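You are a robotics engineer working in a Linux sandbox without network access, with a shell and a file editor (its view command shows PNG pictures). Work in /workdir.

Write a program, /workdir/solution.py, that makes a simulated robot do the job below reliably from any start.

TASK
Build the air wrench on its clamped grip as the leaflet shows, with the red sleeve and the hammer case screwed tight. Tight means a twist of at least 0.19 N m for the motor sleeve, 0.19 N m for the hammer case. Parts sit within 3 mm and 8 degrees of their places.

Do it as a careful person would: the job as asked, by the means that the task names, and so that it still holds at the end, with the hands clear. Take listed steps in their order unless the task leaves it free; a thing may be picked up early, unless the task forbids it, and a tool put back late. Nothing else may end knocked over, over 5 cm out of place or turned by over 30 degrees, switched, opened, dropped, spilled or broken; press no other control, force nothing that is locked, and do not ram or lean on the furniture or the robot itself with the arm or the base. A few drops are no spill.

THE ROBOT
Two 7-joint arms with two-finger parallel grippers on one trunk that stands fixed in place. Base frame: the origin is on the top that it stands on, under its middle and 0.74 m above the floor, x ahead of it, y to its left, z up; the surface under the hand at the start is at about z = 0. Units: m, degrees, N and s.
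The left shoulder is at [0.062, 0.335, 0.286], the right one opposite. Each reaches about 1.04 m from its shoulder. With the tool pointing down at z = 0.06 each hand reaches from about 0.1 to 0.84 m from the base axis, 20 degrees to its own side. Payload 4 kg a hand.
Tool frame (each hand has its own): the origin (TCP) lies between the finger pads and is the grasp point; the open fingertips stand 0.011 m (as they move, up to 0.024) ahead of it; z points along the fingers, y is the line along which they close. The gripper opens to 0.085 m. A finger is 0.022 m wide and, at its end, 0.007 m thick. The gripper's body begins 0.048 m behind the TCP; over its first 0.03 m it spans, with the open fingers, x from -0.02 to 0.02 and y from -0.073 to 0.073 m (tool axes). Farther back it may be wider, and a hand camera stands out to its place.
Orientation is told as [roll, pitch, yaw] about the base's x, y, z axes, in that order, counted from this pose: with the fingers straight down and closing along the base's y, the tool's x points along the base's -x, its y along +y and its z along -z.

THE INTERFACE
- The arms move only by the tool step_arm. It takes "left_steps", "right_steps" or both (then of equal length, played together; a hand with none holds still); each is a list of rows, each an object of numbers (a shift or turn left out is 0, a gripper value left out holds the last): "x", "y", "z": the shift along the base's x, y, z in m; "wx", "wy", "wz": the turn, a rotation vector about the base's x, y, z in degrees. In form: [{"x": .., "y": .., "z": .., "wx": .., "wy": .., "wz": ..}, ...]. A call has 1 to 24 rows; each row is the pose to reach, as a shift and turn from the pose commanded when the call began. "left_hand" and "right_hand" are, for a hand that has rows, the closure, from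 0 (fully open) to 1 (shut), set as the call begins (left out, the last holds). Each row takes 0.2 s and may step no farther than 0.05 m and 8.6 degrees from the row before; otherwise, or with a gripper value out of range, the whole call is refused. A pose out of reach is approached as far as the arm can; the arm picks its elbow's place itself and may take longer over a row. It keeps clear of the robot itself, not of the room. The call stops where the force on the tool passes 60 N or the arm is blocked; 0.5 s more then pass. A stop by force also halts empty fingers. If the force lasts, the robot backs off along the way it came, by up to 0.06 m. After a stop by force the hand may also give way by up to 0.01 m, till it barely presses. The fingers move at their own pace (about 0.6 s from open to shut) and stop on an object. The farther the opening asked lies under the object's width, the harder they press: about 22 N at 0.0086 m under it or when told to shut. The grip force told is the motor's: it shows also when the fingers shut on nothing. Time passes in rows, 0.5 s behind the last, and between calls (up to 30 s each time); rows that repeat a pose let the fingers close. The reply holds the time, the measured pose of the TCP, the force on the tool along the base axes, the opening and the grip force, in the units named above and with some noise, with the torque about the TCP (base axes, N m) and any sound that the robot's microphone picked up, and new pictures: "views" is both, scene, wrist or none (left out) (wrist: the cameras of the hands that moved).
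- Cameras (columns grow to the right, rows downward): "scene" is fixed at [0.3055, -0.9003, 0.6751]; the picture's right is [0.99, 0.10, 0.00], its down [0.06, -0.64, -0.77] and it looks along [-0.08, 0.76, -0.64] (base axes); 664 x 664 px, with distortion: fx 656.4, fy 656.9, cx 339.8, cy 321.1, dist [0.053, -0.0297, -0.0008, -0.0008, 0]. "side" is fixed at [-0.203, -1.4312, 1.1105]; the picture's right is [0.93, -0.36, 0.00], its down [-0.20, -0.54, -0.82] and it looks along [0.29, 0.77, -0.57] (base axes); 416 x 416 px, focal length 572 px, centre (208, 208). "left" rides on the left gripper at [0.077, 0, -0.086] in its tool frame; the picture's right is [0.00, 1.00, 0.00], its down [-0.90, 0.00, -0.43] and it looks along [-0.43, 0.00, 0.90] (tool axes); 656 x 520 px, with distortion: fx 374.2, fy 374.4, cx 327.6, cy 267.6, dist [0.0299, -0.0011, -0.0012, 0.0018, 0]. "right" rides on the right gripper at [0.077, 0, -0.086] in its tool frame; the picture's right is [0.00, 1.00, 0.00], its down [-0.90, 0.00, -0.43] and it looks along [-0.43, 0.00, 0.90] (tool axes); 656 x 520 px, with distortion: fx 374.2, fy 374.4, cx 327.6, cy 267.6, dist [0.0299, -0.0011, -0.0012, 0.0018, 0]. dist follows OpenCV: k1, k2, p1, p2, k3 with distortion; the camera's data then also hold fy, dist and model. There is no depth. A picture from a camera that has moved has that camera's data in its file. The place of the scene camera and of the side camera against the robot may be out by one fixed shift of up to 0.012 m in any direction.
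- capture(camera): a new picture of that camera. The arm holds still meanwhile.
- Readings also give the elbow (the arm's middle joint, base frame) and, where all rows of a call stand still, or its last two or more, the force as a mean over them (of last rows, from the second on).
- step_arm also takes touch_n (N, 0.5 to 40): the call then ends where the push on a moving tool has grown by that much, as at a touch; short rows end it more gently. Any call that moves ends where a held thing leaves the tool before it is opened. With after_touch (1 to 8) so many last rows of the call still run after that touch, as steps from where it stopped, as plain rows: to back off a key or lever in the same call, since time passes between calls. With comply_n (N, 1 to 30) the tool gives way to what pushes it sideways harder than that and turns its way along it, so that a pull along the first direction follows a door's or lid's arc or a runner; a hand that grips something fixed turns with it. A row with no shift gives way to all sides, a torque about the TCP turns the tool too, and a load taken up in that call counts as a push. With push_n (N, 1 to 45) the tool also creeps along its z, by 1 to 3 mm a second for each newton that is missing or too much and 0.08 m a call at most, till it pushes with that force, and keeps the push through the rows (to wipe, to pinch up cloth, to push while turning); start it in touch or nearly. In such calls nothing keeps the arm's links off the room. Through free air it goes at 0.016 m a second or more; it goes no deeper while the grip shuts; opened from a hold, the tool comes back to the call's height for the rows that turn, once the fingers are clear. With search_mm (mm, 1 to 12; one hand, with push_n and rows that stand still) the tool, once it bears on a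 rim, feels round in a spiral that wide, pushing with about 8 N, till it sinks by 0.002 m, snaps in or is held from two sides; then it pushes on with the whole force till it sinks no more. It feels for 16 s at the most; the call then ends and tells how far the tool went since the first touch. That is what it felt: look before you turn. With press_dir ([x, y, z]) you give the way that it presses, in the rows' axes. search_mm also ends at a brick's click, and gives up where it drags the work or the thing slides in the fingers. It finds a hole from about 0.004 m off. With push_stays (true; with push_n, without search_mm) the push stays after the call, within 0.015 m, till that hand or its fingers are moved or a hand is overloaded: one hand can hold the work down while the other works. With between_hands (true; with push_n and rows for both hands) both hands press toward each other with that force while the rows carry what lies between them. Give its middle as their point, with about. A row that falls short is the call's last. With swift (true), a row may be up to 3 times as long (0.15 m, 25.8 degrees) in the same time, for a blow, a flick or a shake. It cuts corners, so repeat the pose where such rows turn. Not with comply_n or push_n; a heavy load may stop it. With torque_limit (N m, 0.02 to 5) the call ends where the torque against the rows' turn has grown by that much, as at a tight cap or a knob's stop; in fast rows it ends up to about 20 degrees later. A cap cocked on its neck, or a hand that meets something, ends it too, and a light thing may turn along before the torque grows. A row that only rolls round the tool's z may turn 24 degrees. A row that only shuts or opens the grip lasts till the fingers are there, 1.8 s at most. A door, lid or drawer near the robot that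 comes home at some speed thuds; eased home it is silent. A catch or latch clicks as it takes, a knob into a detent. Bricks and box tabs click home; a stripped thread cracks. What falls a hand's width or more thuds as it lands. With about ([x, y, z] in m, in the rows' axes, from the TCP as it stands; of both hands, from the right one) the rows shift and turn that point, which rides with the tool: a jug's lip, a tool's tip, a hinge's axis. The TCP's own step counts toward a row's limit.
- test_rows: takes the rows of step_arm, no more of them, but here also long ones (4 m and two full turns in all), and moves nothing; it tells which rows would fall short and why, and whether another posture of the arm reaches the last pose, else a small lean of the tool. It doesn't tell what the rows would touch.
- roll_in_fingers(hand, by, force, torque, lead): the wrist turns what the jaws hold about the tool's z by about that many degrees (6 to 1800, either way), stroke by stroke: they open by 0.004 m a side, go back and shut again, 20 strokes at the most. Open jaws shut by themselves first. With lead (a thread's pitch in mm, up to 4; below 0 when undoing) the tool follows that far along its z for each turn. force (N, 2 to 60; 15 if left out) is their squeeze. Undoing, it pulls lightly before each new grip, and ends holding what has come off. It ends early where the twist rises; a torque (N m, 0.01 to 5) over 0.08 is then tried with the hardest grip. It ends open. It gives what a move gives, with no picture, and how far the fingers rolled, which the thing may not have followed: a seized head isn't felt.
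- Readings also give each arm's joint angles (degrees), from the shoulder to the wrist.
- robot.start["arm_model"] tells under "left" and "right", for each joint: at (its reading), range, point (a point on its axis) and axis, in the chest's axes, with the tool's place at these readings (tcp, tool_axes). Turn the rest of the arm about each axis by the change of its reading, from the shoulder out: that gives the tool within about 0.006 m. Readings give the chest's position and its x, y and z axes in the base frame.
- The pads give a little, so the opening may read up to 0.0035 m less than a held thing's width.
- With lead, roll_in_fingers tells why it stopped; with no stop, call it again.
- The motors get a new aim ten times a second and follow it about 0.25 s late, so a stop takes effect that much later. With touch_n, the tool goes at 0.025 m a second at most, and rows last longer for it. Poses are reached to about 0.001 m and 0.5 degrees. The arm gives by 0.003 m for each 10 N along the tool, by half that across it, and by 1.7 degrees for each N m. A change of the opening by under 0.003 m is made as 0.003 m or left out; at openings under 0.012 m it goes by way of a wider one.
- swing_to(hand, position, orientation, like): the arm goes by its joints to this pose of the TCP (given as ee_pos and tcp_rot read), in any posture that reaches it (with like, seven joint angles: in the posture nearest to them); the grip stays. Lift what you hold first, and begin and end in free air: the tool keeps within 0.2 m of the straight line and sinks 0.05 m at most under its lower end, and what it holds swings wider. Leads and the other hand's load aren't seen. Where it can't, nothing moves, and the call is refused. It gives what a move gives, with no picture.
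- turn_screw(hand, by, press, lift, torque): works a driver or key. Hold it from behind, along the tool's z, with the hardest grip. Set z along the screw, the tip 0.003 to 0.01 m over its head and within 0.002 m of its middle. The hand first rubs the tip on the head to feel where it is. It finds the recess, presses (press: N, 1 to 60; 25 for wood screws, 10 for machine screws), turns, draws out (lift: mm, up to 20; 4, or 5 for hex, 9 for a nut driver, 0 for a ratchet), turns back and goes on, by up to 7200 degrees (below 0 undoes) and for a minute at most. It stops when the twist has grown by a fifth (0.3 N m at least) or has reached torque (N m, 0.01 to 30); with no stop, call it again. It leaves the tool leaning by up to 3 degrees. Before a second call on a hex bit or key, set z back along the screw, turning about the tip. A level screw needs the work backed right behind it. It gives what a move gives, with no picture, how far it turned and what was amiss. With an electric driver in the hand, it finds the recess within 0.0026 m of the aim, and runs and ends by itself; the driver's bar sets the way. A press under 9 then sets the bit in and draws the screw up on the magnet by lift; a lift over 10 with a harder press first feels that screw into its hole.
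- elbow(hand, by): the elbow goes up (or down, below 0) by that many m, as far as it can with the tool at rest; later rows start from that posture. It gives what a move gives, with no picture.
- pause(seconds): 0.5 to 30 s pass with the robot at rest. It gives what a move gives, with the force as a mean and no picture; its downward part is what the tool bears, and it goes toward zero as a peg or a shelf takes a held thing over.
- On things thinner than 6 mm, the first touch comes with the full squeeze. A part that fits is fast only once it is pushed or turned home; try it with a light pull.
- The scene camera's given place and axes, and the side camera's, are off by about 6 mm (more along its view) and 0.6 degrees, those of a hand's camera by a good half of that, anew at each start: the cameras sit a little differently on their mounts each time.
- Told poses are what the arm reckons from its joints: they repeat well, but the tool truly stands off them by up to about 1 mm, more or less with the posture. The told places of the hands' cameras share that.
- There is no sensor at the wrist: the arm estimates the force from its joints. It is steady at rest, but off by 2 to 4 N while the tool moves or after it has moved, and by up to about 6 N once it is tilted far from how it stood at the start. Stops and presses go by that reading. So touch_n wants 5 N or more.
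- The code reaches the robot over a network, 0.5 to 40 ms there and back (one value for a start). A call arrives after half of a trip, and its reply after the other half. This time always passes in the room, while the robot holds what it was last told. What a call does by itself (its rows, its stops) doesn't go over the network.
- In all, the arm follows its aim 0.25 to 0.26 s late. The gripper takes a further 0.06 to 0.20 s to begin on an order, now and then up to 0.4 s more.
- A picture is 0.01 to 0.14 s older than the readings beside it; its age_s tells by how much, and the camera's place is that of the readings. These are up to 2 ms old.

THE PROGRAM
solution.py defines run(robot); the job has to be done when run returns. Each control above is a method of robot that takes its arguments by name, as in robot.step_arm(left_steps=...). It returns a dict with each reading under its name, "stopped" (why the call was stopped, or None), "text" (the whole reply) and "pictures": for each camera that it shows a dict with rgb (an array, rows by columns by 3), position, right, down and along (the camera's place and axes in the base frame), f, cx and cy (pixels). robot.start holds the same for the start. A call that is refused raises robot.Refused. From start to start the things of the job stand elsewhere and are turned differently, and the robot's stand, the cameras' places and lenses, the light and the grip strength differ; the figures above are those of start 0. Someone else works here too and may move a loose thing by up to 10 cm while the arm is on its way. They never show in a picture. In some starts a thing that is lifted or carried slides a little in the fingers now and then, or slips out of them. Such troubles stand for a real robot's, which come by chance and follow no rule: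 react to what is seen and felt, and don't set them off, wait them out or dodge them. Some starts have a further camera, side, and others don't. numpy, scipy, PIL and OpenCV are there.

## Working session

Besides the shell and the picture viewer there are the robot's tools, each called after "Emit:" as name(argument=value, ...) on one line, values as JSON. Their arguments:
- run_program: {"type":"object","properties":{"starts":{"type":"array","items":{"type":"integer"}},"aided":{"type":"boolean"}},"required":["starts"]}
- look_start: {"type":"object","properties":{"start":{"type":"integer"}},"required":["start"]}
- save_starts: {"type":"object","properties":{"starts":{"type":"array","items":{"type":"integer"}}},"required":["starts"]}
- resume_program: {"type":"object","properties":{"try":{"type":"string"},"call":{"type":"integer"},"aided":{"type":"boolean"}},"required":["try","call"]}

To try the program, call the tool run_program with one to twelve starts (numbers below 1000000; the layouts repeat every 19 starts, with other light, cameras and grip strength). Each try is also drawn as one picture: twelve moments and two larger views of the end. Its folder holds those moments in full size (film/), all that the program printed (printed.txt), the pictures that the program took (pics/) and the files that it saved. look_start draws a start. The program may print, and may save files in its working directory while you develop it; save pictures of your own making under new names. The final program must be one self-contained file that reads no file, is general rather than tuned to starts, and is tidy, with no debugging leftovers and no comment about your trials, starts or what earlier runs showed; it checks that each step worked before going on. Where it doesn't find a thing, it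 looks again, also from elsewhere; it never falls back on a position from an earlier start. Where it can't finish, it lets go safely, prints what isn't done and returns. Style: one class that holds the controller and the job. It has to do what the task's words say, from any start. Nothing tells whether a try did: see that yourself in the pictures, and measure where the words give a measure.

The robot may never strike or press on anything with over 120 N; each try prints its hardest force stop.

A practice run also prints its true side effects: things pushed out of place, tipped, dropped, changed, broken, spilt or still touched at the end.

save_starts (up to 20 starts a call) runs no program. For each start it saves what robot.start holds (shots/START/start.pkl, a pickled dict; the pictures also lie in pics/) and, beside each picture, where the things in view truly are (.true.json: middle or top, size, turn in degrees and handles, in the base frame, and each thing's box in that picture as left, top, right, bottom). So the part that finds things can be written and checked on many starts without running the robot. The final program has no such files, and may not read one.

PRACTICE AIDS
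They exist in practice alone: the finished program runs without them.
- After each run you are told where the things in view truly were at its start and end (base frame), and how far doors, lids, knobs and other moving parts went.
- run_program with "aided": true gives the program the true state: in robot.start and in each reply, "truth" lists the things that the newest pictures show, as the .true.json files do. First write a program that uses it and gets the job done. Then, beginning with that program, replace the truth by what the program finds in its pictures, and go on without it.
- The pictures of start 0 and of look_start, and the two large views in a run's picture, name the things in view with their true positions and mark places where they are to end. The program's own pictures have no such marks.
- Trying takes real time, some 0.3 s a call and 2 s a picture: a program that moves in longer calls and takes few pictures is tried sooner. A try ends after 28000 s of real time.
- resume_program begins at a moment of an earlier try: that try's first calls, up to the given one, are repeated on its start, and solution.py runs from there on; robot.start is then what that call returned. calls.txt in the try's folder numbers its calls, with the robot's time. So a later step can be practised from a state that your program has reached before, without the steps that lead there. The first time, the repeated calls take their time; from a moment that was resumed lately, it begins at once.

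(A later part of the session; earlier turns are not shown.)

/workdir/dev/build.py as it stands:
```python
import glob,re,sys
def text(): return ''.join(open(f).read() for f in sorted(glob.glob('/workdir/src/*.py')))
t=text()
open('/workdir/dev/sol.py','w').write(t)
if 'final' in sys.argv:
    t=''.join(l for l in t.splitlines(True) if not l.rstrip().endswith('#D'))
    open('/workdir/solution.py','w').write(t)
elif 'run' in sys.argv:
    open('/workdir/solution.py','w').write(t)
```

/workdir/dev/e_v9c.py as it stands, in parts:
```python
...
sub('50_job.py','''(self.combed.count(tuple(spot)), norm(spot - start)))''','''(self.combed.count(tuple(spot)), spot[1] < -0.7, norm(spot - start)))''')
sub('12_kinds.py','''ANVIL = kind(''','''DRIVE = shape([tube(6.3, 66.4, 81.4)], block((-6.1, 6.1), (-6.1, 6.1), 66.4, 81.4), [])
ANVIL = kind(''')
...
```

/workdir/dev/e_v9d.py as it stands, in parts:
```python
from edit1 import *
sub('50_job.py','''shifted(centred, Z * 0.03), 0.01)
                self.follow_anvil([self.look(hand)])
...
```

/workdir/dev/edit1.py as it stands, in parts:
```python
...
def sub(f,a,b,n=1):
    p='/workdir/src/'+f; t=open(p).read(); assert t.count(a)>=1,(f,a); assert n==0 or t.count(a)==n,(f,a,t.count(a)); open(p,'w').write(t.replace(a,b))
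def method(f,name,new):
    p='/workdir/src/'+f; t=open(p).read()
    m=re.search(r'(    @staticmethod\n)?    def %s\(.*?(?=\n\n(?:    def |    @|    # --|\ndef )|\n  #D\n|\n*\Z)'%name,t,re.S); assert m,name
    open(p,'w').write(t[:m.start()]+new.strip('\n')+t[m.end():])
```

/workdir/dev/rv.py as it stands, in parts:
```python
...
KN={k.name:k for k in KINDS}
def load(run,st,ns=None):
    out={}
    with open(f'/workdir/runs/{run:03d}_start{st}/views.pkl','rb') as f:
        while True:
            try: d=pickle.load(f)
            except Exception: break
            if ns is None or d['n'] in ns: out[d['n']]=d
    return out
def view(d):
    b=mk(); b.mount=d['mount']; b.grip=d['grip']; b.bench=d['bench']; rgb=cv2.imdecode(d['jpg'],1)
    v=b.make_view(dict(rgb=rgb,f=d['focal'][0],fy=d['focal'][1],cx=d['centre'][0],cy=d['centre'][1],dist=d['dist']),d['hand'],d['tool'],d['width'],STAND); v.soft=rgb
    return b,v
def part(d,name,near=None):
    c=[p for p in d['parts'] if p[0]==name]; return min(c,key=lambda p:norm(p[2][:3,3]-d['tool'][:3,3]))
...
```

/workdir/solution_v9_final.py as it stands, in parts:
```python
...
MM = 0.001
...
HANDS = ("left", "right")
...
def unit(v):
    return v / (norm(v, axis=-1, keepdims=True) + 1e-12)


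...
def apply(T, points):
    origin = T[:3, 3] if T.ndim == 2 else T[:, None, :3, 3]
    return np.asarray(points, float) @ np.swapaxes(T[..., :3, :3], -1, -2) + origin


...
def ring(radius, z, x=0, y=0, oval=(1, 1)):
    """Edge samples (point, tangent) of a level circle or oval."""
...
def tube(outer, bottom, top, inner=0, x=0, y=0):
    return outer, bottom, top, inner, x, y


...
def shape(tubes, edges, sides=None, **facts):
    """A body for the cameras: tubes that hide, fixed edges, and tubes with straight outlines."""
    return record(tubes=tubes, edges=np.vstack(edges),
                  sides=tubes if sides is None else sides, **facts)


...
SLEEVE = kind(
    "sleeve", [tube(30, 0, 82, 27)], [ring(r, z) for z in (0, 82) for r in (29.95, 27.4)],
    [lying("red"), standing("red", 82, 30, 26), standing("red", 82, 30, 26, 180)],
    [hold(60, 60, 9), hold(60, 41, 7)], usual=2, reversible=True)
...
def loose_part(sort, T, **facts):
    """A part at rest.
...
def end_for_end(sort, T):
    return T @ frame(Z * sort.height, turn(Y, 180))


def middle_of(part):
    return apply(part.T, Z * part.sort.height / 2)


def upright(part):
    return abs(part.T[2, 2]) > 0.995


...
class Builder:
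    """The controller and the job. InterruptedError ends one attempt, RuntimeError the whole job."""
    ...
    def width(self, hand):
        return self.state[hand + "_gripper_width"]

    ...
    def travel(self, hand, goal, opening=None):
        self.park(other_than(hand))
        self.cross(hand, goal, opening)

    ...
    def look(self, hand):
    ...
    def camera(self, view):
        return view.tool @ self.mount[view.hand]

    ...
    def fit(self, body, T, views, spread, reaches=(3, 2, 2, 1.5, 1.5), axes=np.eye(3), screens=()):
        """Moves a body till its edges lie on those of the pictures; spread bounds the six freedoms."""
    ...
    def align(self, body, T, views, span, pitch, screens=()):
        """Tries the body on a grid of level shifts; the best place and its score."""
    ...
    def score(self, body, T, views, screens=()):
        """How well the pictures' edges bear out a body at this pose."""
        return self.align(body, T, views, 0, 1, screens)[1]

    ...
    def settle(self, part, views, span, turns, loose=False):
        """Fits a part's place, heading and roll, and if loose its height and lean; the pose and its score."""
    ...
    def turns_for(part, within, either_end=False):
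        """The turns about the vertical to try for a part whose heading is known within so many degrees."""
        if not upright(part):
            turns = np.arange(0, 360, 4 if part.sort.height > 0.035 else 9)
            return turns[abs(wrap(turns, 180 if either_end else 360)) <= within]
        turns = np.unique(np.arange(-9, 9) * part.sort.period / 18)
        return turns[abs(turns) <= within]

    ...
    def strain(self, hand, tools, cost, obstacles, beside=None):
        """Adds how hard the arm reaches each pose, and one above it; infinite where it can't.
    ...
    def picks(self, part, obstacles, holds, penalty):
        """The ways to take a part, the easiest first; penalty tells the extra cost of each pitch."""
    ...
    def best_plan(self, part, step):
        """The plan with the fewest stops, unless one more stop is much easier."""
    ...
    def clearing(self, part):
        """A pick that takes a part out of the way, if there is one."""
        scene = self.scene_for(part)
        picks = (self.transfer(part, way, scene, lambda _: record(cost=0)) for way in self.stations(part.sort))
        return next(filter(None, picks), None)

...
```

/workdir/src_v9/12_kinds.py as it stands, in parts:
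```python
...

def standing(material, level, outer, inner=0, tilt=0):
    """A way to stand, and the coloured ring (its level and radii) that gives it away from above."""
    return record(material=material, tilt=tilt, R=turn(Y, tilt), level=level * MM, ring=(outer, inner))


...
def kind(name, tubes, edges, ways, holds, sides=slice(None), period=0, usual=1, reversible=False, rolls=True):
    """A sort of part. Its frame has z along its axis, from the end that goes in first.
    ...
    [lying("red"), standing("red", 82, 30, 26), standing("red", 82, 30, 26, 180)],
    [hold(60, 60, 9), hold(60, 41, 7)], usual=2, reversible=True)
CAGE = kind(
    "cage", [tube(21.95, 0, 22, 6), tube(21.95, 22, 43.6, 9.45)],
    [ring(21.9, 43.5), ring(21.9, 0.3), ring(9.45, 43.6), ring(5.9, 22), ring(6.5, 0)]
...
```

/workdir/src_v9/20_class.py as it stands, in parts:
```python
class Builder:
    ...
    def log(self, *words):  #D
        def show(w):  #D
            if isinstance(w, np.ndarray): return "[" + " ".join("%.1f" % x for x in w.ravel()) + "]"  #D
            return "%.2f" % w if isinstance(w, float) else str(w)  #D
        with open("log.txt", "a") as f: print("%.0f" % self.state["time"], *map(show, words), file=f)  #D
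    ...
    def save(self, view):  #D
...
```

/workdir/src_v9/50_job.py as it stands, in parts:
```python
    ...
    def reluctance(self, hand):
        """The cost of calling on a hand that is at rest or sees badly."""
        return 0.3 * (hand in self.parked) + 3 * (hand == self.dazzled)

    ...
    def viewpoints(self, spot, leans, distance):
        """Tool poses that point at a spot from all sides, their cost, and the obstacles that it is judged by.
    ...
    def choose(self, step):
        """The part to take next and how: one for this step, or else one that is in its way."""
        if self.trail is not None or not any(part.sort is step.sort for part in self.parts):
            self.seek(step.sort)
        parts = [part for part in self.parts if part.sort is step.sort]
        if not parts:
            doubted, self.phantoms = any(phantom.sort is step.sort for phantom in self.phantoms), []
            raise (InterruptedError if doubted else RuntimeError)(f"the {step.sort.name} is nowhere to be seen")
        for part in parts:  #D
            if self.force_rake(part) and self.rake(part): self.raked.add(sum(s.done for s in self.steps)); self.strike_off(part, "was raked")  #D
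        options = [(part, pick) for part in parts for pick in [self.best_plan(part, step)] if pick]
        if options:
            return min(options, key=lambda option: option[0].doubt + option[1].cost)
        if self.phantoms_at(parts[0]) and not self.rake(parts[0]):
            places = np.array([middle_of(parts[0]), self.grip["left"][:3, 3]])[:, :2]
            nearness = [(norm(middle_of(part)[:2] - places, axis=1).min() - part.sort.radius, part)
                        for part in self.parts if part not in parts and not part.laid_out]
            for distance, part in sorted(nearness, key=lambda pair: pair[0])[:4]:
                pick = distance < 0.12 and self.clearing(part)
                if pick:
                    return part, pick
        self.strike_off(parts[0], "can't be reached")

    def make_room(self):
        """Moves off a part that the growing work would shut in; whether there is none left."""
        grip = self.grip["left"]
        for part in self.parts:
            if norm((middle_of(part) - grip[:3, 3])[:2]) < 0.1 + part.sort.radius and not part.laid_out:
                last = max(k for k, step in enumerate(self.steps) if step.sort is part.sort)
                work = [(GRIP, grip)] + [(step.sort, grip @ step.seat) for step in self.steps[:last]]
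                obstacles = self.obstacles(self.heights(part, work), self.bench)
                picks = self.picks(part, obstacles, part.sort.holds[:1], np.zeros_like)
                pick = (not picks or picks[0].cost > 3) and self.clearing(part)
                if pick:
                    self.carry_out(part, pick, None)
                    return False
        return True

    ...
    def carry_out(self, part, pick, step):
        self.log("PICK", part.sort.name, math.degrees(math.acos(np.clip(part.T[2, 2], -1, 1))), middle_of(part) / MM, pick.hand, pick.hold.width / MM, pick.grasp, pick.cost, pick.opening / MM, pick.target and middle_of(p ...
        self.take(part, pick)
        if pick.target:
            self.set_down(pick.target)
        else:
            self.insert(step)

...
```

```bash
cd /workdir; cmp solution.py solution_v9_final.py && echo "solution is v9 final"; cd dev; cat > sleeves5.py <<'EOF'
from rv import *
S=pickle.load(open('sleeves2.pkl','rb'))
def mouth(outer,brim,bore,depth): return shape([tube(29.5,0,81.9-depth,bore+0.1)],[ring(outer,82),ring(brim,82),ring(bore,82-depth)],[])
M=[mouth(29.75,27.7,26.75,1.05),mouth(29.9,28.5,26.95,1.55)]
rs=[]
for e in S:
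    if e['inc']>62: continue
    b,v=view(e['d']); T=e['E']
    T,_=b.align(SLEEVE,T,[v],0.004,0.0004)
    fits=[b.fit(m,T,[v],[0.002]*3+[2]*3,(3,2,1.5,1.5,1,1)) for m in M]
    rs.append((e['end']=='top',e['dist']*1000,e['inc'],fits[0][1],fits[1][1],b.score(M[0],fits[0][0],[v]),b.score(M[1],fits[1][0],[v]),e['run'],e['start'],e['d']['n']))
rs=np.array(rs); np.save('sl5.npy',rs)
for d0,d1,i0,i1 in((60,100,0,30),(60,100,30,62),(100,120,30,45),(100,120,45,62),(120,140,30,62),(140,160,0,30),(140,160,30,45),(160,180,0,45)):
    m=(rs[:,1]>d0)&(rs[:,1]<=d1)&(rs[:,2]>i0)&(rs[:,2]<=i1); r=rs[m]; sg=2*r[:,0]-1
    for name,c in(('match',3),('score',5)):
        x=(r[:,c]-r[:,c+1])*sg
        print(d0,d1,i0,i1,name,len(r),'top',int(r[:,0].sum()),'wrong',(x<0).sum(),'low',np.sort(x)[:5],'med top/bot',np.median(x[sg>0]) if (sg>0).any() else None,np.median(x[sg<0]) if (sg<0).any() else None)
EOF
time python3 sleeves5.py
```

```text
solution is v9 final
60 100 0 30 match 47 top 16 wrong 12 low [-0.18 -0.17 -0.16 -0.08 -0.07] med top/bot 0.19423122817239225 0.07087854126476167
60 100 0 30 score 47 top 16 wrong 15 low [-0.13 -0.11 -0.08 -0.07 -0.07] med top/bot 0.1271415124058544 0.05317938198901612
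60 100 30 62 match 12 top 6 wrong 1 low [-0.02  0.01  0.03  0.05  0.06] med top/bot 0.250831368873355 0.04596741355019007
60 100 30 62 score 12 top 6 wrong 3 low [-0.03 -0.02 -0.01  0.    0.04] med top/bot 0.17153424906242112 -0.005374065011695923
100 120 30 45 match 26 top 17 wrong 3 low [-0.1  -0.09 -0.08  0.1   0.15] med top/bot 0.2897166157329457 0.2912638633899768
100 120 30 45 score 26 top 17 wrong 3 low [-0.1  -0.1  -0.09  0.06  0.08] med top/bot 0.1198705430197746 0.08980900680118276
100 120 45 62 match 113 top 71 wrong 9 low [-0.13 -0.12 -0.09 -0.07 -0.05] med top/bot 0.29086995823332407 0.1370073561129479
100 120 45 62 score 113 top 71 wrong 13 low [-0.16 -0.15 -0.11 -0.06 -0.06] med top/bot 0.12919351671560764 0.03231343382084148
120 140 30 62 match 15 top 10 wrong 1 low [-0.02  0.03  0.03  0.03  0.09] med top/bot 0.18641352494217542 0.09184322539874734
120 140 30 62 score 15 top 10 wrong 1 low [-0.01  0.02  0.02  0.03  0.03] med top/bot 0.054682967260671345 0.03079154579361787
140 160 0 30 match 20 top 12 wrong 0 low [0.12 0.13 0.14 0.14 0.15] med top/bot 0.20791174932842071 0.2079380483355318
140 160 0 30 score 20 top 12 wrong 0 low [0.02 0.03 0.03 0.04 0.04] med top/bot 0.07679237463738087 0.04156651471197678
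140 160 30 45 match 95 top 71 wrong 0 low [0.04 0.08 0.1  0.1  0.11] med top/bot 0.1975128438650955 0.20797579746827782
140 160 30 45 score 95 top 71 wrong 1 low [-0.02  0.01  0.01  0.02  0.02] med top/bot 0.07364276833816824 0.03412764193949441
160 180 0 45 match 17 top 1 wrong 2 low [-0.11 -0.07  0.09  0.11  0.13] med top/bot 0.21244832912431255 0.19461686761334446
160 180 0 45 score 17 top 1 wrong 2 low [-0.01 -0.    0.01  0.02  0.02] med top/bot 0.06697057604641521 0.02382925818483214
real	0m44.223s
user	0m40.858s
sys	0m3.639s
```

```bash
cd /workdir/dev; python3 - <<'EOF'
import numpy as np
np.set_printoptions(precision=2,suppress=True,linewidth=170)
r=np.load('sl5.npy'); sg=2*r[:,0]-1; x=(r[:,3]-r[:,4])*sg; top=r[:,3:5].max(1)
print(r[x<0.03][np.argsort(-top[x<0.03])][:20])
for least in(0.3,0.35,0.4,0.45,0.5):
  for gap in (0.05,0.08):
    ok=(top>least)&(abs(x)>gap); print(least,gap,ok.sum(),len(r),'wrong',(ok&(x<0)).sum(), 'far views',(ok&(r[:,1]>135)).sum(),(r[:,1]>135).sum(),(ok&(x<0)&(r[:,1]>135)).sum())
print(np.percentile(top[r[:,1]>135],[0,2,5,25,50,75]))
EOF
sed -n 1,60p dry.py; grep -h "PICK sleeve" ../runs/02[47]*/log.txt | awk '{print $4, $8, $10,$11,$12,$13, $NF}' | head -70 | column -c 200
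```

```text
[[     0.      162.79      3.68      0.58      0.47      0.26      0.26     27.     4037.      106.  ]
 [     0.      161.96      8.13      0.57      0.49      0.29      0.28     24.     4018.       88.  ]
 [     0.      113.47     47.05      0.56      0.51      0.3       0.25     17.     1001.      118.  ]
 [     0.      124.62     48.9       0.53      0.56      0.31      0.35     21.     4005.       64.  ]
 [     1.       83.05     14.85      0.34      0.52      0.19      0.3      17.     1015.      110.  ]
 [     0.       99.22     49.63      0.5       0.52      0.32      0.3      16.     3004.       68.  ]
 [     0.      125.72     54.95      0.47      0.45      0.27      0.25     17.     1003.      108.  ]
 [     0.       91.99     10.15      0.45      0.28      0.19      0.15     20.     1201.      193.  ]
 [     0.      105.04     48.83      0.44      0.37      0.32      0.17     16.     3006.       66.  ]
 [     0.       95.72      9.49      0.43      0.27      0.23      0.16     27.     4032.       90.  ]
 [     0.      110.32     44.93      0.42      0.34      0.2       0.1      20.     1201.      191.  ]
 [     0.      105.95     47.07      0.41      0.29      0.22      0.05     27.    12002.       77.  ]
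 [     1.       82.06      2.32      0.4       0.4       0.24      0.27     27.     4036.       66.  ]
 [     1.      123.       54.08      0.39      0.36      0.17      0.14     17.     1002.      109.  ]
 [     0.      104.34     45.01      0.38      0.34      0.25      0.19     17.     1003.      112.  ]
 [     0.       88.15     13.62      0.37      0.35      0.23      0.16     16.     3011.       77.  ]
 [     0.       92.28      6.34      0.37      0.36      0.21      0.14     17.   900001.       72.  ]
 [     0.       93.31     13.32      0.34      0.26      0.14      0.06     18.   900001.       87.  ]
 [     0.      102.92     45.37      0.32      0.33      0.07      0.06     26.     4030.        5.  ]
 [     0.      104.37     45.51      0.32      0.19      0.11      0.01     17.     1001.      122.  ]]
0.3 0.05 311 345 wrong 12 far views 133 134 2
0.3 0.08 300 345 wrong 9 far views 132 134 1
0.35 0.05 306 345 wrong 8 far views 133 134 2
0.35 0.08 297 345 wrong 6 far views 132 134 1
0.4 0.05 305 345 wrong 8 far views 133 134 2
0.4 0.08 297 345 wrong 6 far views 132 134 1
0.45 0.05 300 345 wrong 4 far views 133 134 2
0.45 0.08 294 345 wrong 3 far views 132 134 1
0.5 0.05 297 345 wrong 3 far views 133 134 2
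0.5 0.08 291 345 wrong 2 far views 132 134 1
[0.57 0.64 0.67 0.73 0.76 0.8 ]
"dry run: perfect kinematics, stubbed vision; catches typos, counts detours"
from plantest import *
import os
class Sim:
    class Refused(Exception): pass
    def __init__(s,b): s.b=b; s.st=dict(b.robot.start); s.T={h:b.pose(h) for h in HANDS}; s.n=0
    def out(s,h,stop=None):
        T=s.T[h]; s.st[h+'_ee_pos']=T[:3,3].tolist(); s.st[h+'_tcp_rot']=Rotation.from_matrix(T[:3,:3]@DOWN).as_euler('xyz',degrees=True).tolist()
        s.st[h+'_joint angles']=s.b.postures(h,T[None])[0][0].tolist(); s.st.update(stopped=stop,text='',time=s.st['time']+1); return dict(s.st)
    def step_arm(s,**k):
        h='left' if 'left_steps' in k else 'right'; r=k[h+'_steps']; assert len(r)<=24; r=r[-1]
        s.T[h]=twisted(s.T[h],np.array([r.get(a,0) for a in('x','y','z','wx','wy','wz')]))
        if h+'_hand' in k: s.st[h+'_gripper_width']=.085*(1-k[h+'_hand']) if k[h+'_hand']<1 else s.w
        return s.out(h)
    def swing_to(s,hand,position,orientation,like): s.T[hand]=frame(position,Rotation.from_euler('xyz',orientation,degrees=True).as_matrix()@DOWN); return s.out(hand)
    def roll_in_fingers(s,hand,**k):
        s.rolls=getattr(s,'rolls',0)+1; return dict(s.out(hand,'torque asked for' if s.rolls>2 else None),**{'fingers rolled':1000})
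    def capture(s,camera): s.n+=1; return dict(s.st)
os.chdir('/workdir/dev')
for st in map(int,sys.argv[1:]):
    b=setup(st); sim=Sim(b); b.robot=sim; L=[]; t0=time.time()
    b.log=lambda *a:L.append(' '.join(map(str,a))); b.save=lambda v:None; b.get_ready=lambda:True
    for h in HANDS: b.park(h)
    b.fit=lambda body,T,*a,**k:(T,.6); b.align=lambda body,T,*a,**k:(T,.5)
    take=b.take
    def tk(p,k): sim.w=k.hold.width; take(p,k)
    b.take=tk; b.colour_on_top=lambda *a:1; b.build(); print(st,all(s.done for s in b.steps),sim.n,'looks %.0fs'%(time.time()-t0),[l[:90 if 'UNC' in l else 24] for l in L if any(w in l for w in('UNCLEAR','MISHAP','FAILED','STOP','watch'))])
    if st==0: print([b.look_around(np.array(p+[0])).__len__() for p in([.14,-.3],[.3,0],[.65,.5],[.14,0.05],[.65,-.6])])bash: column: command not found
```

```bash
cd /workdir/dev; cat edit1.py; sed -n 125,138p ../src/12_kinds.py; cat plantest.py | head -40; cat > e30.py <<'EOF'
from edit1 import *
sub('12_kinds.py','''def standing(material''','''def mouth(outer, brim, bore, depth):
    """An end of the sleeve, by the radii of its flat rim and by the chamfer that leads from there to the bore."""
    edges = [ring(outer, 82), ring(brim, 82), ring(bore, 82 - depth)]
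    return shape([tube(29.5, 0, 81.9 - depth, bore + 0.1)], edges, [])


def standing(material''')
sub('12_kinds.py','''usual=2, reversible=True)
CAGE = kind(''','''usual=2, reversible=True)
UPPER_MOUTH, LOWER_MOUTH = mouth(29.75, 27.7, 26.75, 1.05), mouth(29.9, 28.5, 26.95, 1.55)
CAGE = kind(''')
method('50_job.py','look_around','''    def views_from(self, tools, cost, obstacles):
        """Yields up to three views, from the easiest of these tool poses that lie well apart."""
        costs = {hand: self.strain(hand, tools, cost, obstacles) + 2 * self.reluctance(hand) for hand in HANDS}
        hand = min(HANDS, key=lambda hand: np.sort(costs[hand])[:32].clip(None, 12).sum())
        cost, eyes, taken = costs[hand], (tools @ self.mount[hand])[:, :3, 3], 0
        while taken < 3 and np.isfinite(cost.min()):
            best = cost.argmin()
            cost[norm(eyes - eyes[best], axis=1) < 0.09] = np.inf
            with suppress(self.robot.Refused):
                self.travel(hand, tools[best], 0.085 if self.width(hand) < 0.08 else None)
                taken += 1
                yield self.look(hand)

    def look_around(self, spot):
        """Views of a spot from two or three sides."""
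        return list(self.views_from(*self.viewpoints(spot, (0, 15, 30, -15), 0.2 - min(0.08, spot[2]))))

    def tell_ends(self, part):
        """Looks into the sleeve's mouth to see which way round it is: the lower end has the wider chamfer."""
        if part.sort is not SLEEVE or part.sure:
            return
        tools, costs = [], []
        for T in part.T, end_for_end(SLEEVE, part.T):
            spot = apply(T, Z * SLEEVE.height)
            poses, cost, obstacles = self.viewpoints(spot, range(-30, 31, 10), 0.06)
            facing = unit((poses @ self.mount["left"])[:, :3, 3] - spot) @ T[:3, 2]
            tools.append(poses)
            costs.append(np.where((facing > 0.64) & (cost < 6), cost + 8 * (1 - facing), np.inf))
        for view in self.views_from(np.vstack(tools), np.concatenate(costs), obstacles):
            T = self.settle(part, [view], 0.008, self.turns_for(part, 12))[0]
            if (self.camera(view)[:3, 3] - middle_of(part)) @ T[:3, 2] < 0:
                T, part.T = end_for_end(SLEEVE, T), end_for_end(SLEEVE, part.T)
            upper, lower = (self.fit(end, T, [view], [0.002] * 3 + [2] * 3, (3, 2, 1.5, 1.5, 1, 1))[1]
                            for end in (UPPER_MOUTH, LOWER_MOUTH))
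            self.log("  ENDS", upper, lower, (T[:3, 3] - part.T[:3, 3]) / MM, T[2, 2], view.hand)  #D
            if max(upper, lower) > 0.6 and abs(upper - lower) > 0.06:
                part.T, part.sure = part.T if upper > lower else end_for_end(SLEEVE, part.T), True
                return

''')
sub('50_job.py','''        options = [(part, pick) for part in parts for pick''','''        self.tell_ends(parts[0])
        options = [(part, pick) for part in parts for pick''')
sub('50_job.py','''                pick = (not picks or picks[0].cost > 3) and self.clearing(part)
                if pick:
                    self.carry_out(part, pick, None)
                    return False
''','''                if not picks or picks[0].cost > 3:
                    self.tell_ends(part)
                    pick = self.clearing(part)
                    if pick:
                        self.carry_out(part, pick, None)
                        return False
''')
EOF
```

```text
import re
def sub(f,a,b,n=1):
    p='/workdir/src/'+f; t=open(p).read(); assert t.count(a)>=1,(f,a); assert n==0 or t.count(a)==n,(f,a,t.count(a)); open(p,'w').write(t.replace(a,b))
def method(f,name,new):
    p='/workdir/src/'+f; t=open(p).read()
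    m=re.search(r'(    @staticmethod\n)?    def %s\(.*?(?=\n\n(?:    def |    @|    # --|\ndef )|\n  #D\n|\n*\Z)'%name,t,re.S); assert m,name
    open(p,'w').write(t[:m.start()]+new.strip('\n')+t[m.end():])
    sides=slice(4), period=180)
CASE = kind(
    "case",
    [tube(26.1, 0, 7.9, 24), tube(29.8, 7.9, 13, 24), tube(27.45, 20, 53, 24), tube(15.6, 63.9, 81.3, 10.5),
     tube(28.6, 13, 20, 24), tube(26, 53, 57.5, 10.5), tube(24.1, 57.5, 60.7, 10.5), tube(15.6, 60.7, 64, 10.5)],
    [ring(24.15, 0), ring(29.8, 7.9), ring(24.1, 60.7), ring(15.6, 63.9), ring(15.55, 80), ring(13, 81.3),
     ring(10.55, 80.5)],
    [lying(STEEL, 94.2), standing(STEEL, 62, 26), standing(STEEL, 78, 27, 22, 180)],
    [hold(54.7, 46, 9), hold(55, 32, 7)], sides=slice(4), usual=2)
KINDS = (SLEEVE, BRONZE, CASE, ROTOR, CYLINDER, CAGE, ALLOY, ANVIL, BEARING, BUSH, VANE, SPRING, PIN)

# Materials by their colour against the bench: log(red / green), log(blue / green).
MATERIALS = {"bench": (0.0, 0.0), "grey": (0.19, 0.14), "blue": (0.02, 0.3), "brass": (0.42, -0.52),
             "wood": (0.42, -0.25), "brown": (0.66, -0.22), "red": (0.7, 0.02), "wall": (0.42, 0.15)}
from top import *
import time
class FakeRobot:
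    def __init__(s,st): s.start=pickle.load(open(f'../shots/{st}/start.pkl','rb'))
def setup(st):
    V,truth=start_views(st,('survey',)); b=Builder(FakeRobot(st)); b.mount={h:N0.copy() for h in HANDS}; b.log=lambda *a:None
    g=b.find_grip(V); b.grip={h:g for h in HANDS}; b.take_stock(V); return b
if __name__=='__main__':
  for st in map(int,sys.argv[1:]):
    t0=time.time(); b=setup(st); o='%.0fs %s'%(time.time()-t0,[k.name for k in b.wanted()]); t0=time.time()
    def co(p,k,s):
        global o
        if k.target or k.cost>3: o+=' | %s %s w%d p%d s%d %.1f%s'%(p.sort.name[:4],k.hand[0],k.hold.width*1e3,k.grasp[1],k.grasp[2],k.cost,'>%d'%np.degrees(np.arccos(k.target.T[2,2].clip(-1,1))) if k.target else '')
        b.parts.remove(p)
        if k.target: b.parts.append(k.target)
        else: s.done=True
    b.carry_out=co; b.seek=lambda s:None
    while not b.make_room(): pass
    o+=' ||'
    for s in b.steps:
        try:
            for _ in range(6):
                if b.advance(s): break
            else: o+=' LOOP'; s.done=True
        except Exception as e:
            if not isinstance(e,(InterruptedError,RuntimeError)): raise
            o+=' | NONE '+s.sort.name; s.done=True; b.trail=None
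    print(st,'%.0fs'%(time.time()-t0),o,flush=True)
```

```bash
cd /workdir/dev; python3 e30.py && cat > e31.py <<'EOF'
from edit1 import *
method('50_job.py','tell_ends','''    def tell_ends(self, part):
        """Looks into the sleeve's mouth to see which way round it is: the lower end has the wider chamfer."""
        if part.sort is not SLEEVE or part.sure:
            return
        ends, tools, costs = (part.T, end_for_end(SLEEVE, part.T)), [], []
        for T in ends:
            spot = apply(T, Z * SLEEVE.height)
            poses, cost, obstacles = self.viewpoints(spot, range(-30, 31, 10), 0.06)
            facing = unit((poses @ self.mount["left"])[:, :3, 3] - spot) @ T[:3, 2]
            tools.append(poses)
            costs.append(np.where((facing > 0.64) & (cost < 6), cost + 8 * (1 - facing), np.inf))
        for view in self.views_from(np.vstack(tools), np.concatenate(costs), obstacles):
            near, far = ends if (self.camera(view)[:3, 3] - middle_of(part)) @ part.T[:3, 2] > 0 else ends[::-1]
            T = self.settle(loose_part(SLEEVE, near), [view], 0.008, self.turns_for(part, 12))[0]
            upper, lower = (self.fit(end, T, [view], [0.002] * 3 + [2] * 3, (3, 2, 1.5, 1.5, 1, 1))[1]
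                            for end in (UPPER_MOUTH, LOWER_MOUTH))
            self.log("  ENDS", upper, lower, (T[:3, 3] - near[:3, 3]) / MM, T[2, 2], view.hand)  #D
            if max(upper, lower) > 0.6 and abs(upper - lower) > 0.06:
                part.T, part.sure = near if upper > lower else far, True
                return
''')
EOF
python3 e31.py; cd ..; python3 dev/build.py; cmp solution.py solution_v9_final.py && echo same; cd dev; sed -n 1,30p seek2.py; ls ../shots | tr '\n' ' '
```

```text
same
from seektest import *
def test(run,st,t0=0,t1=1e9):
    b,V,D=stock(run,st); S=[s for s in seeks(run,st) if s[3] and t0<=s[0]<=t1]; D=load(run,st,sum((s[3] for s in S),[])); stocked=list(b.parts)
    for t,names,spot,ns in S:
        d=D[ns[-1]]
        for s,(n,seat) in zip(b.steps,d['stack']+[(None,None)]*20):
            s.done=n is not None
            if s.done: s.seat=seat
        b.parts=[loose_part(KN[n],T) for n,_,T in d['parts']]; W=[mview(b,D[n]) for n in ns]; t_=time.time(); n0=len(b.parts); b.verify(W,spot); known=list(b.parts); w=[k.name for k in b.wanted()]
        b.find_parts(W,around(spot,.19),True); o=f'{st} t{t} n{ns[0]} {time.time()-t_:.0f}s {w} gone{n0-len(known)}'
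        for p in b.parts[len(known):]:
            c=[x for x in d['truth'] or [] if NM.get(x['name'])==p.sort.name]; o+=' | %s %s t%.0f s%.2f m%.2f'%(p.sort.name[:5],np.round(middle_of(p)*1e3).astype(int),math.degrees(math.acos(min(1,abs(p.T[2,2])))),p.score,p.merit)
            if c: x=min(c,key=lambda x:norm(middle_of(p)-x['centre'])); o+=' err %.0f t%d'%(norm(middle_of(p)-x['centre'])*1e3,x['tilt'])
        print(o,flush=True)
if __name__=='__main__':
    for a in sys.argv[2:]: test(int(sys.argv[1]),*map(int,a.split(':')))
0 1 10 1013 11 12 13 14 15 16 17 18 2 2001 2002 2003 2004 2005 2006 2007 2008 2009 2010 2011 2012 2013 2014 2015 2016 2017 2018 2019 2020 2021 2022 2023 2024 2025 2026 2027 2028 2029 2030 2031 2032 2033 2034 2035 2036 2037 2038 2039 3 4 5 6 7 8 9 
```

```bash
cd /workdir/dev; cat > endtest.py <<'EOF'
from rv import *
import glob,re,time
class FakeRobot:
    class Refused(Exception): pass
    def __init__(s,st): s.start=pickle.load(open(f'../shots/{st%19}/start.pkl','rb'))
def state(run,st):
    L=open(f'/workdir/runs/{run:03d}_start{st}/log.txt').read().split('\n')
    k=next(k for k,l in enumerate(L) if 'PICK sleeve' in l); n=next(int(l.split()[-1]) for l in L[k::-1] if ' look ' in l)
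    D=load(run,st,[16,17,n]); d=D[n]; b=Builder(FakeRobot(st)); b.log=lambda *a:None
    b.mount=d['mount']; b.grip=d['grip']; b.bench=d['bench']
    room=[x['room'] for x in D.values() if x['room']]
    if not room or room[0][0].shape!=b.room.shape: return None
    b.room,b.wood=room[0]
    for s,(nm,seat) in zip(b.steps,d['stack']): s.done=True; s.seat=seat
    b.parts=[loose_part(KN[nm],T) for nm,_,T in d['parts']]; b.parked={'left','right'}
    return b
for a in sys.argv[1:]:
  for d in sorted(glob.glob(f'/workdir/runs/{int(a):03d}_start*')):
    st=int(d.split('start')[-1]); b=state(int(a),st)
    if b is None: print(st,'no room'); continue
    p=[p for p in b.parts if p.sort is SLEEVE][0]; o=f'{st} {np.round(middle_of(p)*1e3)} up{upright(p)}'; got=[]
    def travel(h,T,o=None):
        eye=(T@b.mount[h])[:3,3]; E=p.T if (eye-middle_of(p))@p.T[:3,2]>0 else end_for_end(SLEEVE,p.T); s=apply(E,Z*.082)
        got.append('%s inc%.0f lean%.0f z%.0f'%(h[0],math.degrees(math.acos(unit(eye-s)@E[:3,2])),math.degrees(math.acos(-T[2,2])),T[2,3]*1e3))
    b.travel=travel; b.look=lambda h:None; vf=b.views_from
    b.views_from=lambda *a:[v for v in vf(*a) if v]
    t=time.time(); b.tell_ends(p); o+=' %.1fs %s'%(time.time()-t,got)
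    step=[s for s in b.steps if s.sort is SLEEVE][0]; T0=p.T
    for sure,T in((False,T0),(True,T0),(True,end_for_end(SLEEVE,T0))):
        p.sure,p.T=sure,T; k=b.best_plan(p,step); o+=' | %s'%(k and '%.1f>%s'%(k.cost,k.target and round(math.degrees(math.acos(k.target.T[2,2].clip(-1,1))))))
    print(o,flush=True)
EOF
(timeout 400 python3 endtest.py 27 > /tmp/e27.txt 2>&1 &) ; timeout 400 python3 endtest.py 24 > /tmp/e24.txt 2>&1; sleep 5; cat /tmp/e27.txt /tmp/e24.txt
```

```text
4013 no room
4014 no room
4015 no room
4016 no room
4017 no room
4018 no room
4019 no room
4020 no room
4025 no room
4027 no room
4030 no room
4031 no room
```

```bash
cat /tmp/e27.txt; pgrep -af endtest; cd /workdir; cmp solution.py solution_v9_final.py && echo "solution is v9 final"; grep -n "def tell_ends" -A22 src/50_job.py
```

```text
12002 [ 251. -216.   29.] upFalse 0.1s ['r inc48 lean30 z81'] | 6.6>90 | 6.6>90 | 6.6>90
12005 [ 373. -372.   29.] upFalse 0.1s ['r inc33 lean30 z81', 'r inc33 lean30 z81'] | 10.0>0 | 10.8>0 | 10.0>0
12009 [ 311. -530.   29.] upFalse 0.1s ['r inc45 lean20 z86', 'r inc50 lean20 z86'] | 14.8>0 | 14.8>0 | 6.8>90
4032 [ 218. -182.   29.] upFalse 0.1s ['r inc33 lean30 z81', 'r inc47 lean20 z86'] | 11.1>0 | 11.1>0 | 6.4>90
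4033 [  63. -181.   29.] upFalse 0.1s ['r inc42 lean20 z86', 'r inc48 lean30 z81', 'r inc47 lean30 z81'] | 10.7>0 | 9.8>90 | 10.7>0
4034 [ 214. -165.   29.] upFalse 0.1s ['r inc47 lean20 z86'] | 6.7>90 | 6.7>90 | 6.7>90
4035 [ 165. -187.   29.] upFalse 0.1s ['r inc44 lean20 z86', 'r inc49 lean30 z81'] | 10.5>0 | 7.0>90 | 10.5>0
4036 [117. -81.  29.] upFalse 0.1s ['r inc40 lean20 z86'] | 10.9>0 | 10.9>0 | 6.4>90
4037 [156. -63.  29.] upFalse 0.1s ['r inc43 lean20 z86'] | 12.5>0 | 12.5>0 | 6.6>90
4038 [166.  24.  29.] upFalse 0.1s ['l inc42 lean20 z86'] | 6.5>90 | 6.5>90 | 6.5>90
4039 [ 135. -167.   29.] upFalse 0.1s ['l inc42 lean20 z86'] | 11.1>0 | 14.6>0 | 11.1>0
4040 [  90. -152.   29.] upFalse 0.1s ['r inc32 lean30 z81'] | 10.8>0 | 6.7>90 | 10.8>0
solution is v9 final
92:    def tell_ends(self, part):
93-        """Looks into the sleeve's mouth to see which way round it is: the lower end has the wider chamfer."""
94-        if part.sort is not SLEEVE or part.sure:
95-            return
96-        ends, tools, costs = (part.T, end_for_end(SLEEVE, part.T)), [], []
97-        for T in ends:
98-            spot = apply(T, Z * SLEEVE.height)
99-            poses, cost, obstacles = self.viewpoints(spot, range(-30, 31, 10), 0.06)
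100-            facing = unit((poses @ self.mount["left"])[:, :3, 3] - spot) @ T[:3, 2]
101-            tools.append(poses)
102-            costs.append(np.where((facing > 0.64) & (cost < 6), cost + 8 * (1 - facing), np.inf))
103-        for view in self.views_from(np.vstack(tools), np.concatenate(costs), obstacles):
104-            near, far = ends if (self.camera(view)[:3, 3] - middle_of(part)) @ part.T[:3, 2] > 0 else ends[::-1]
105-            T = self.settle(loose_part(SLEEVE, near), [view], 0.008, self.turns_for(part, 12))[0]
106-            upper, lower = (self.fit(end, T, [view], [0.002] * 3 + [2] * 3, (3, 2, 1.5, 1.5, 1, 1))[1]
107-                            for end in (UPPER_MOUTH, LOWER_MOUTH))
108-            self.log("  ENDS", upper, lower, (T[:3, 3] - near[:3, 3]) / MM, T[2, 2], view.hand)  #D
109-            if max(upper, lower) > 0.6 and abs(upper - lower) > 0.06:
110-                part.T, part.sure = near if upper > lower else far, True
111-                return
112-
113-    def seek(self, needed):
114-        """Looks for what is missing where it was last, and for a needed sort on all of the bench.
```

```bash
cd /workdir
python3 dev/build.py run; cd dev; timeout 300 python3 dry.py 0
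```

```text
0 True 90 looks 13s ['  watch 6.26455827185050']
[3, 3, 3, 3, 3]
```

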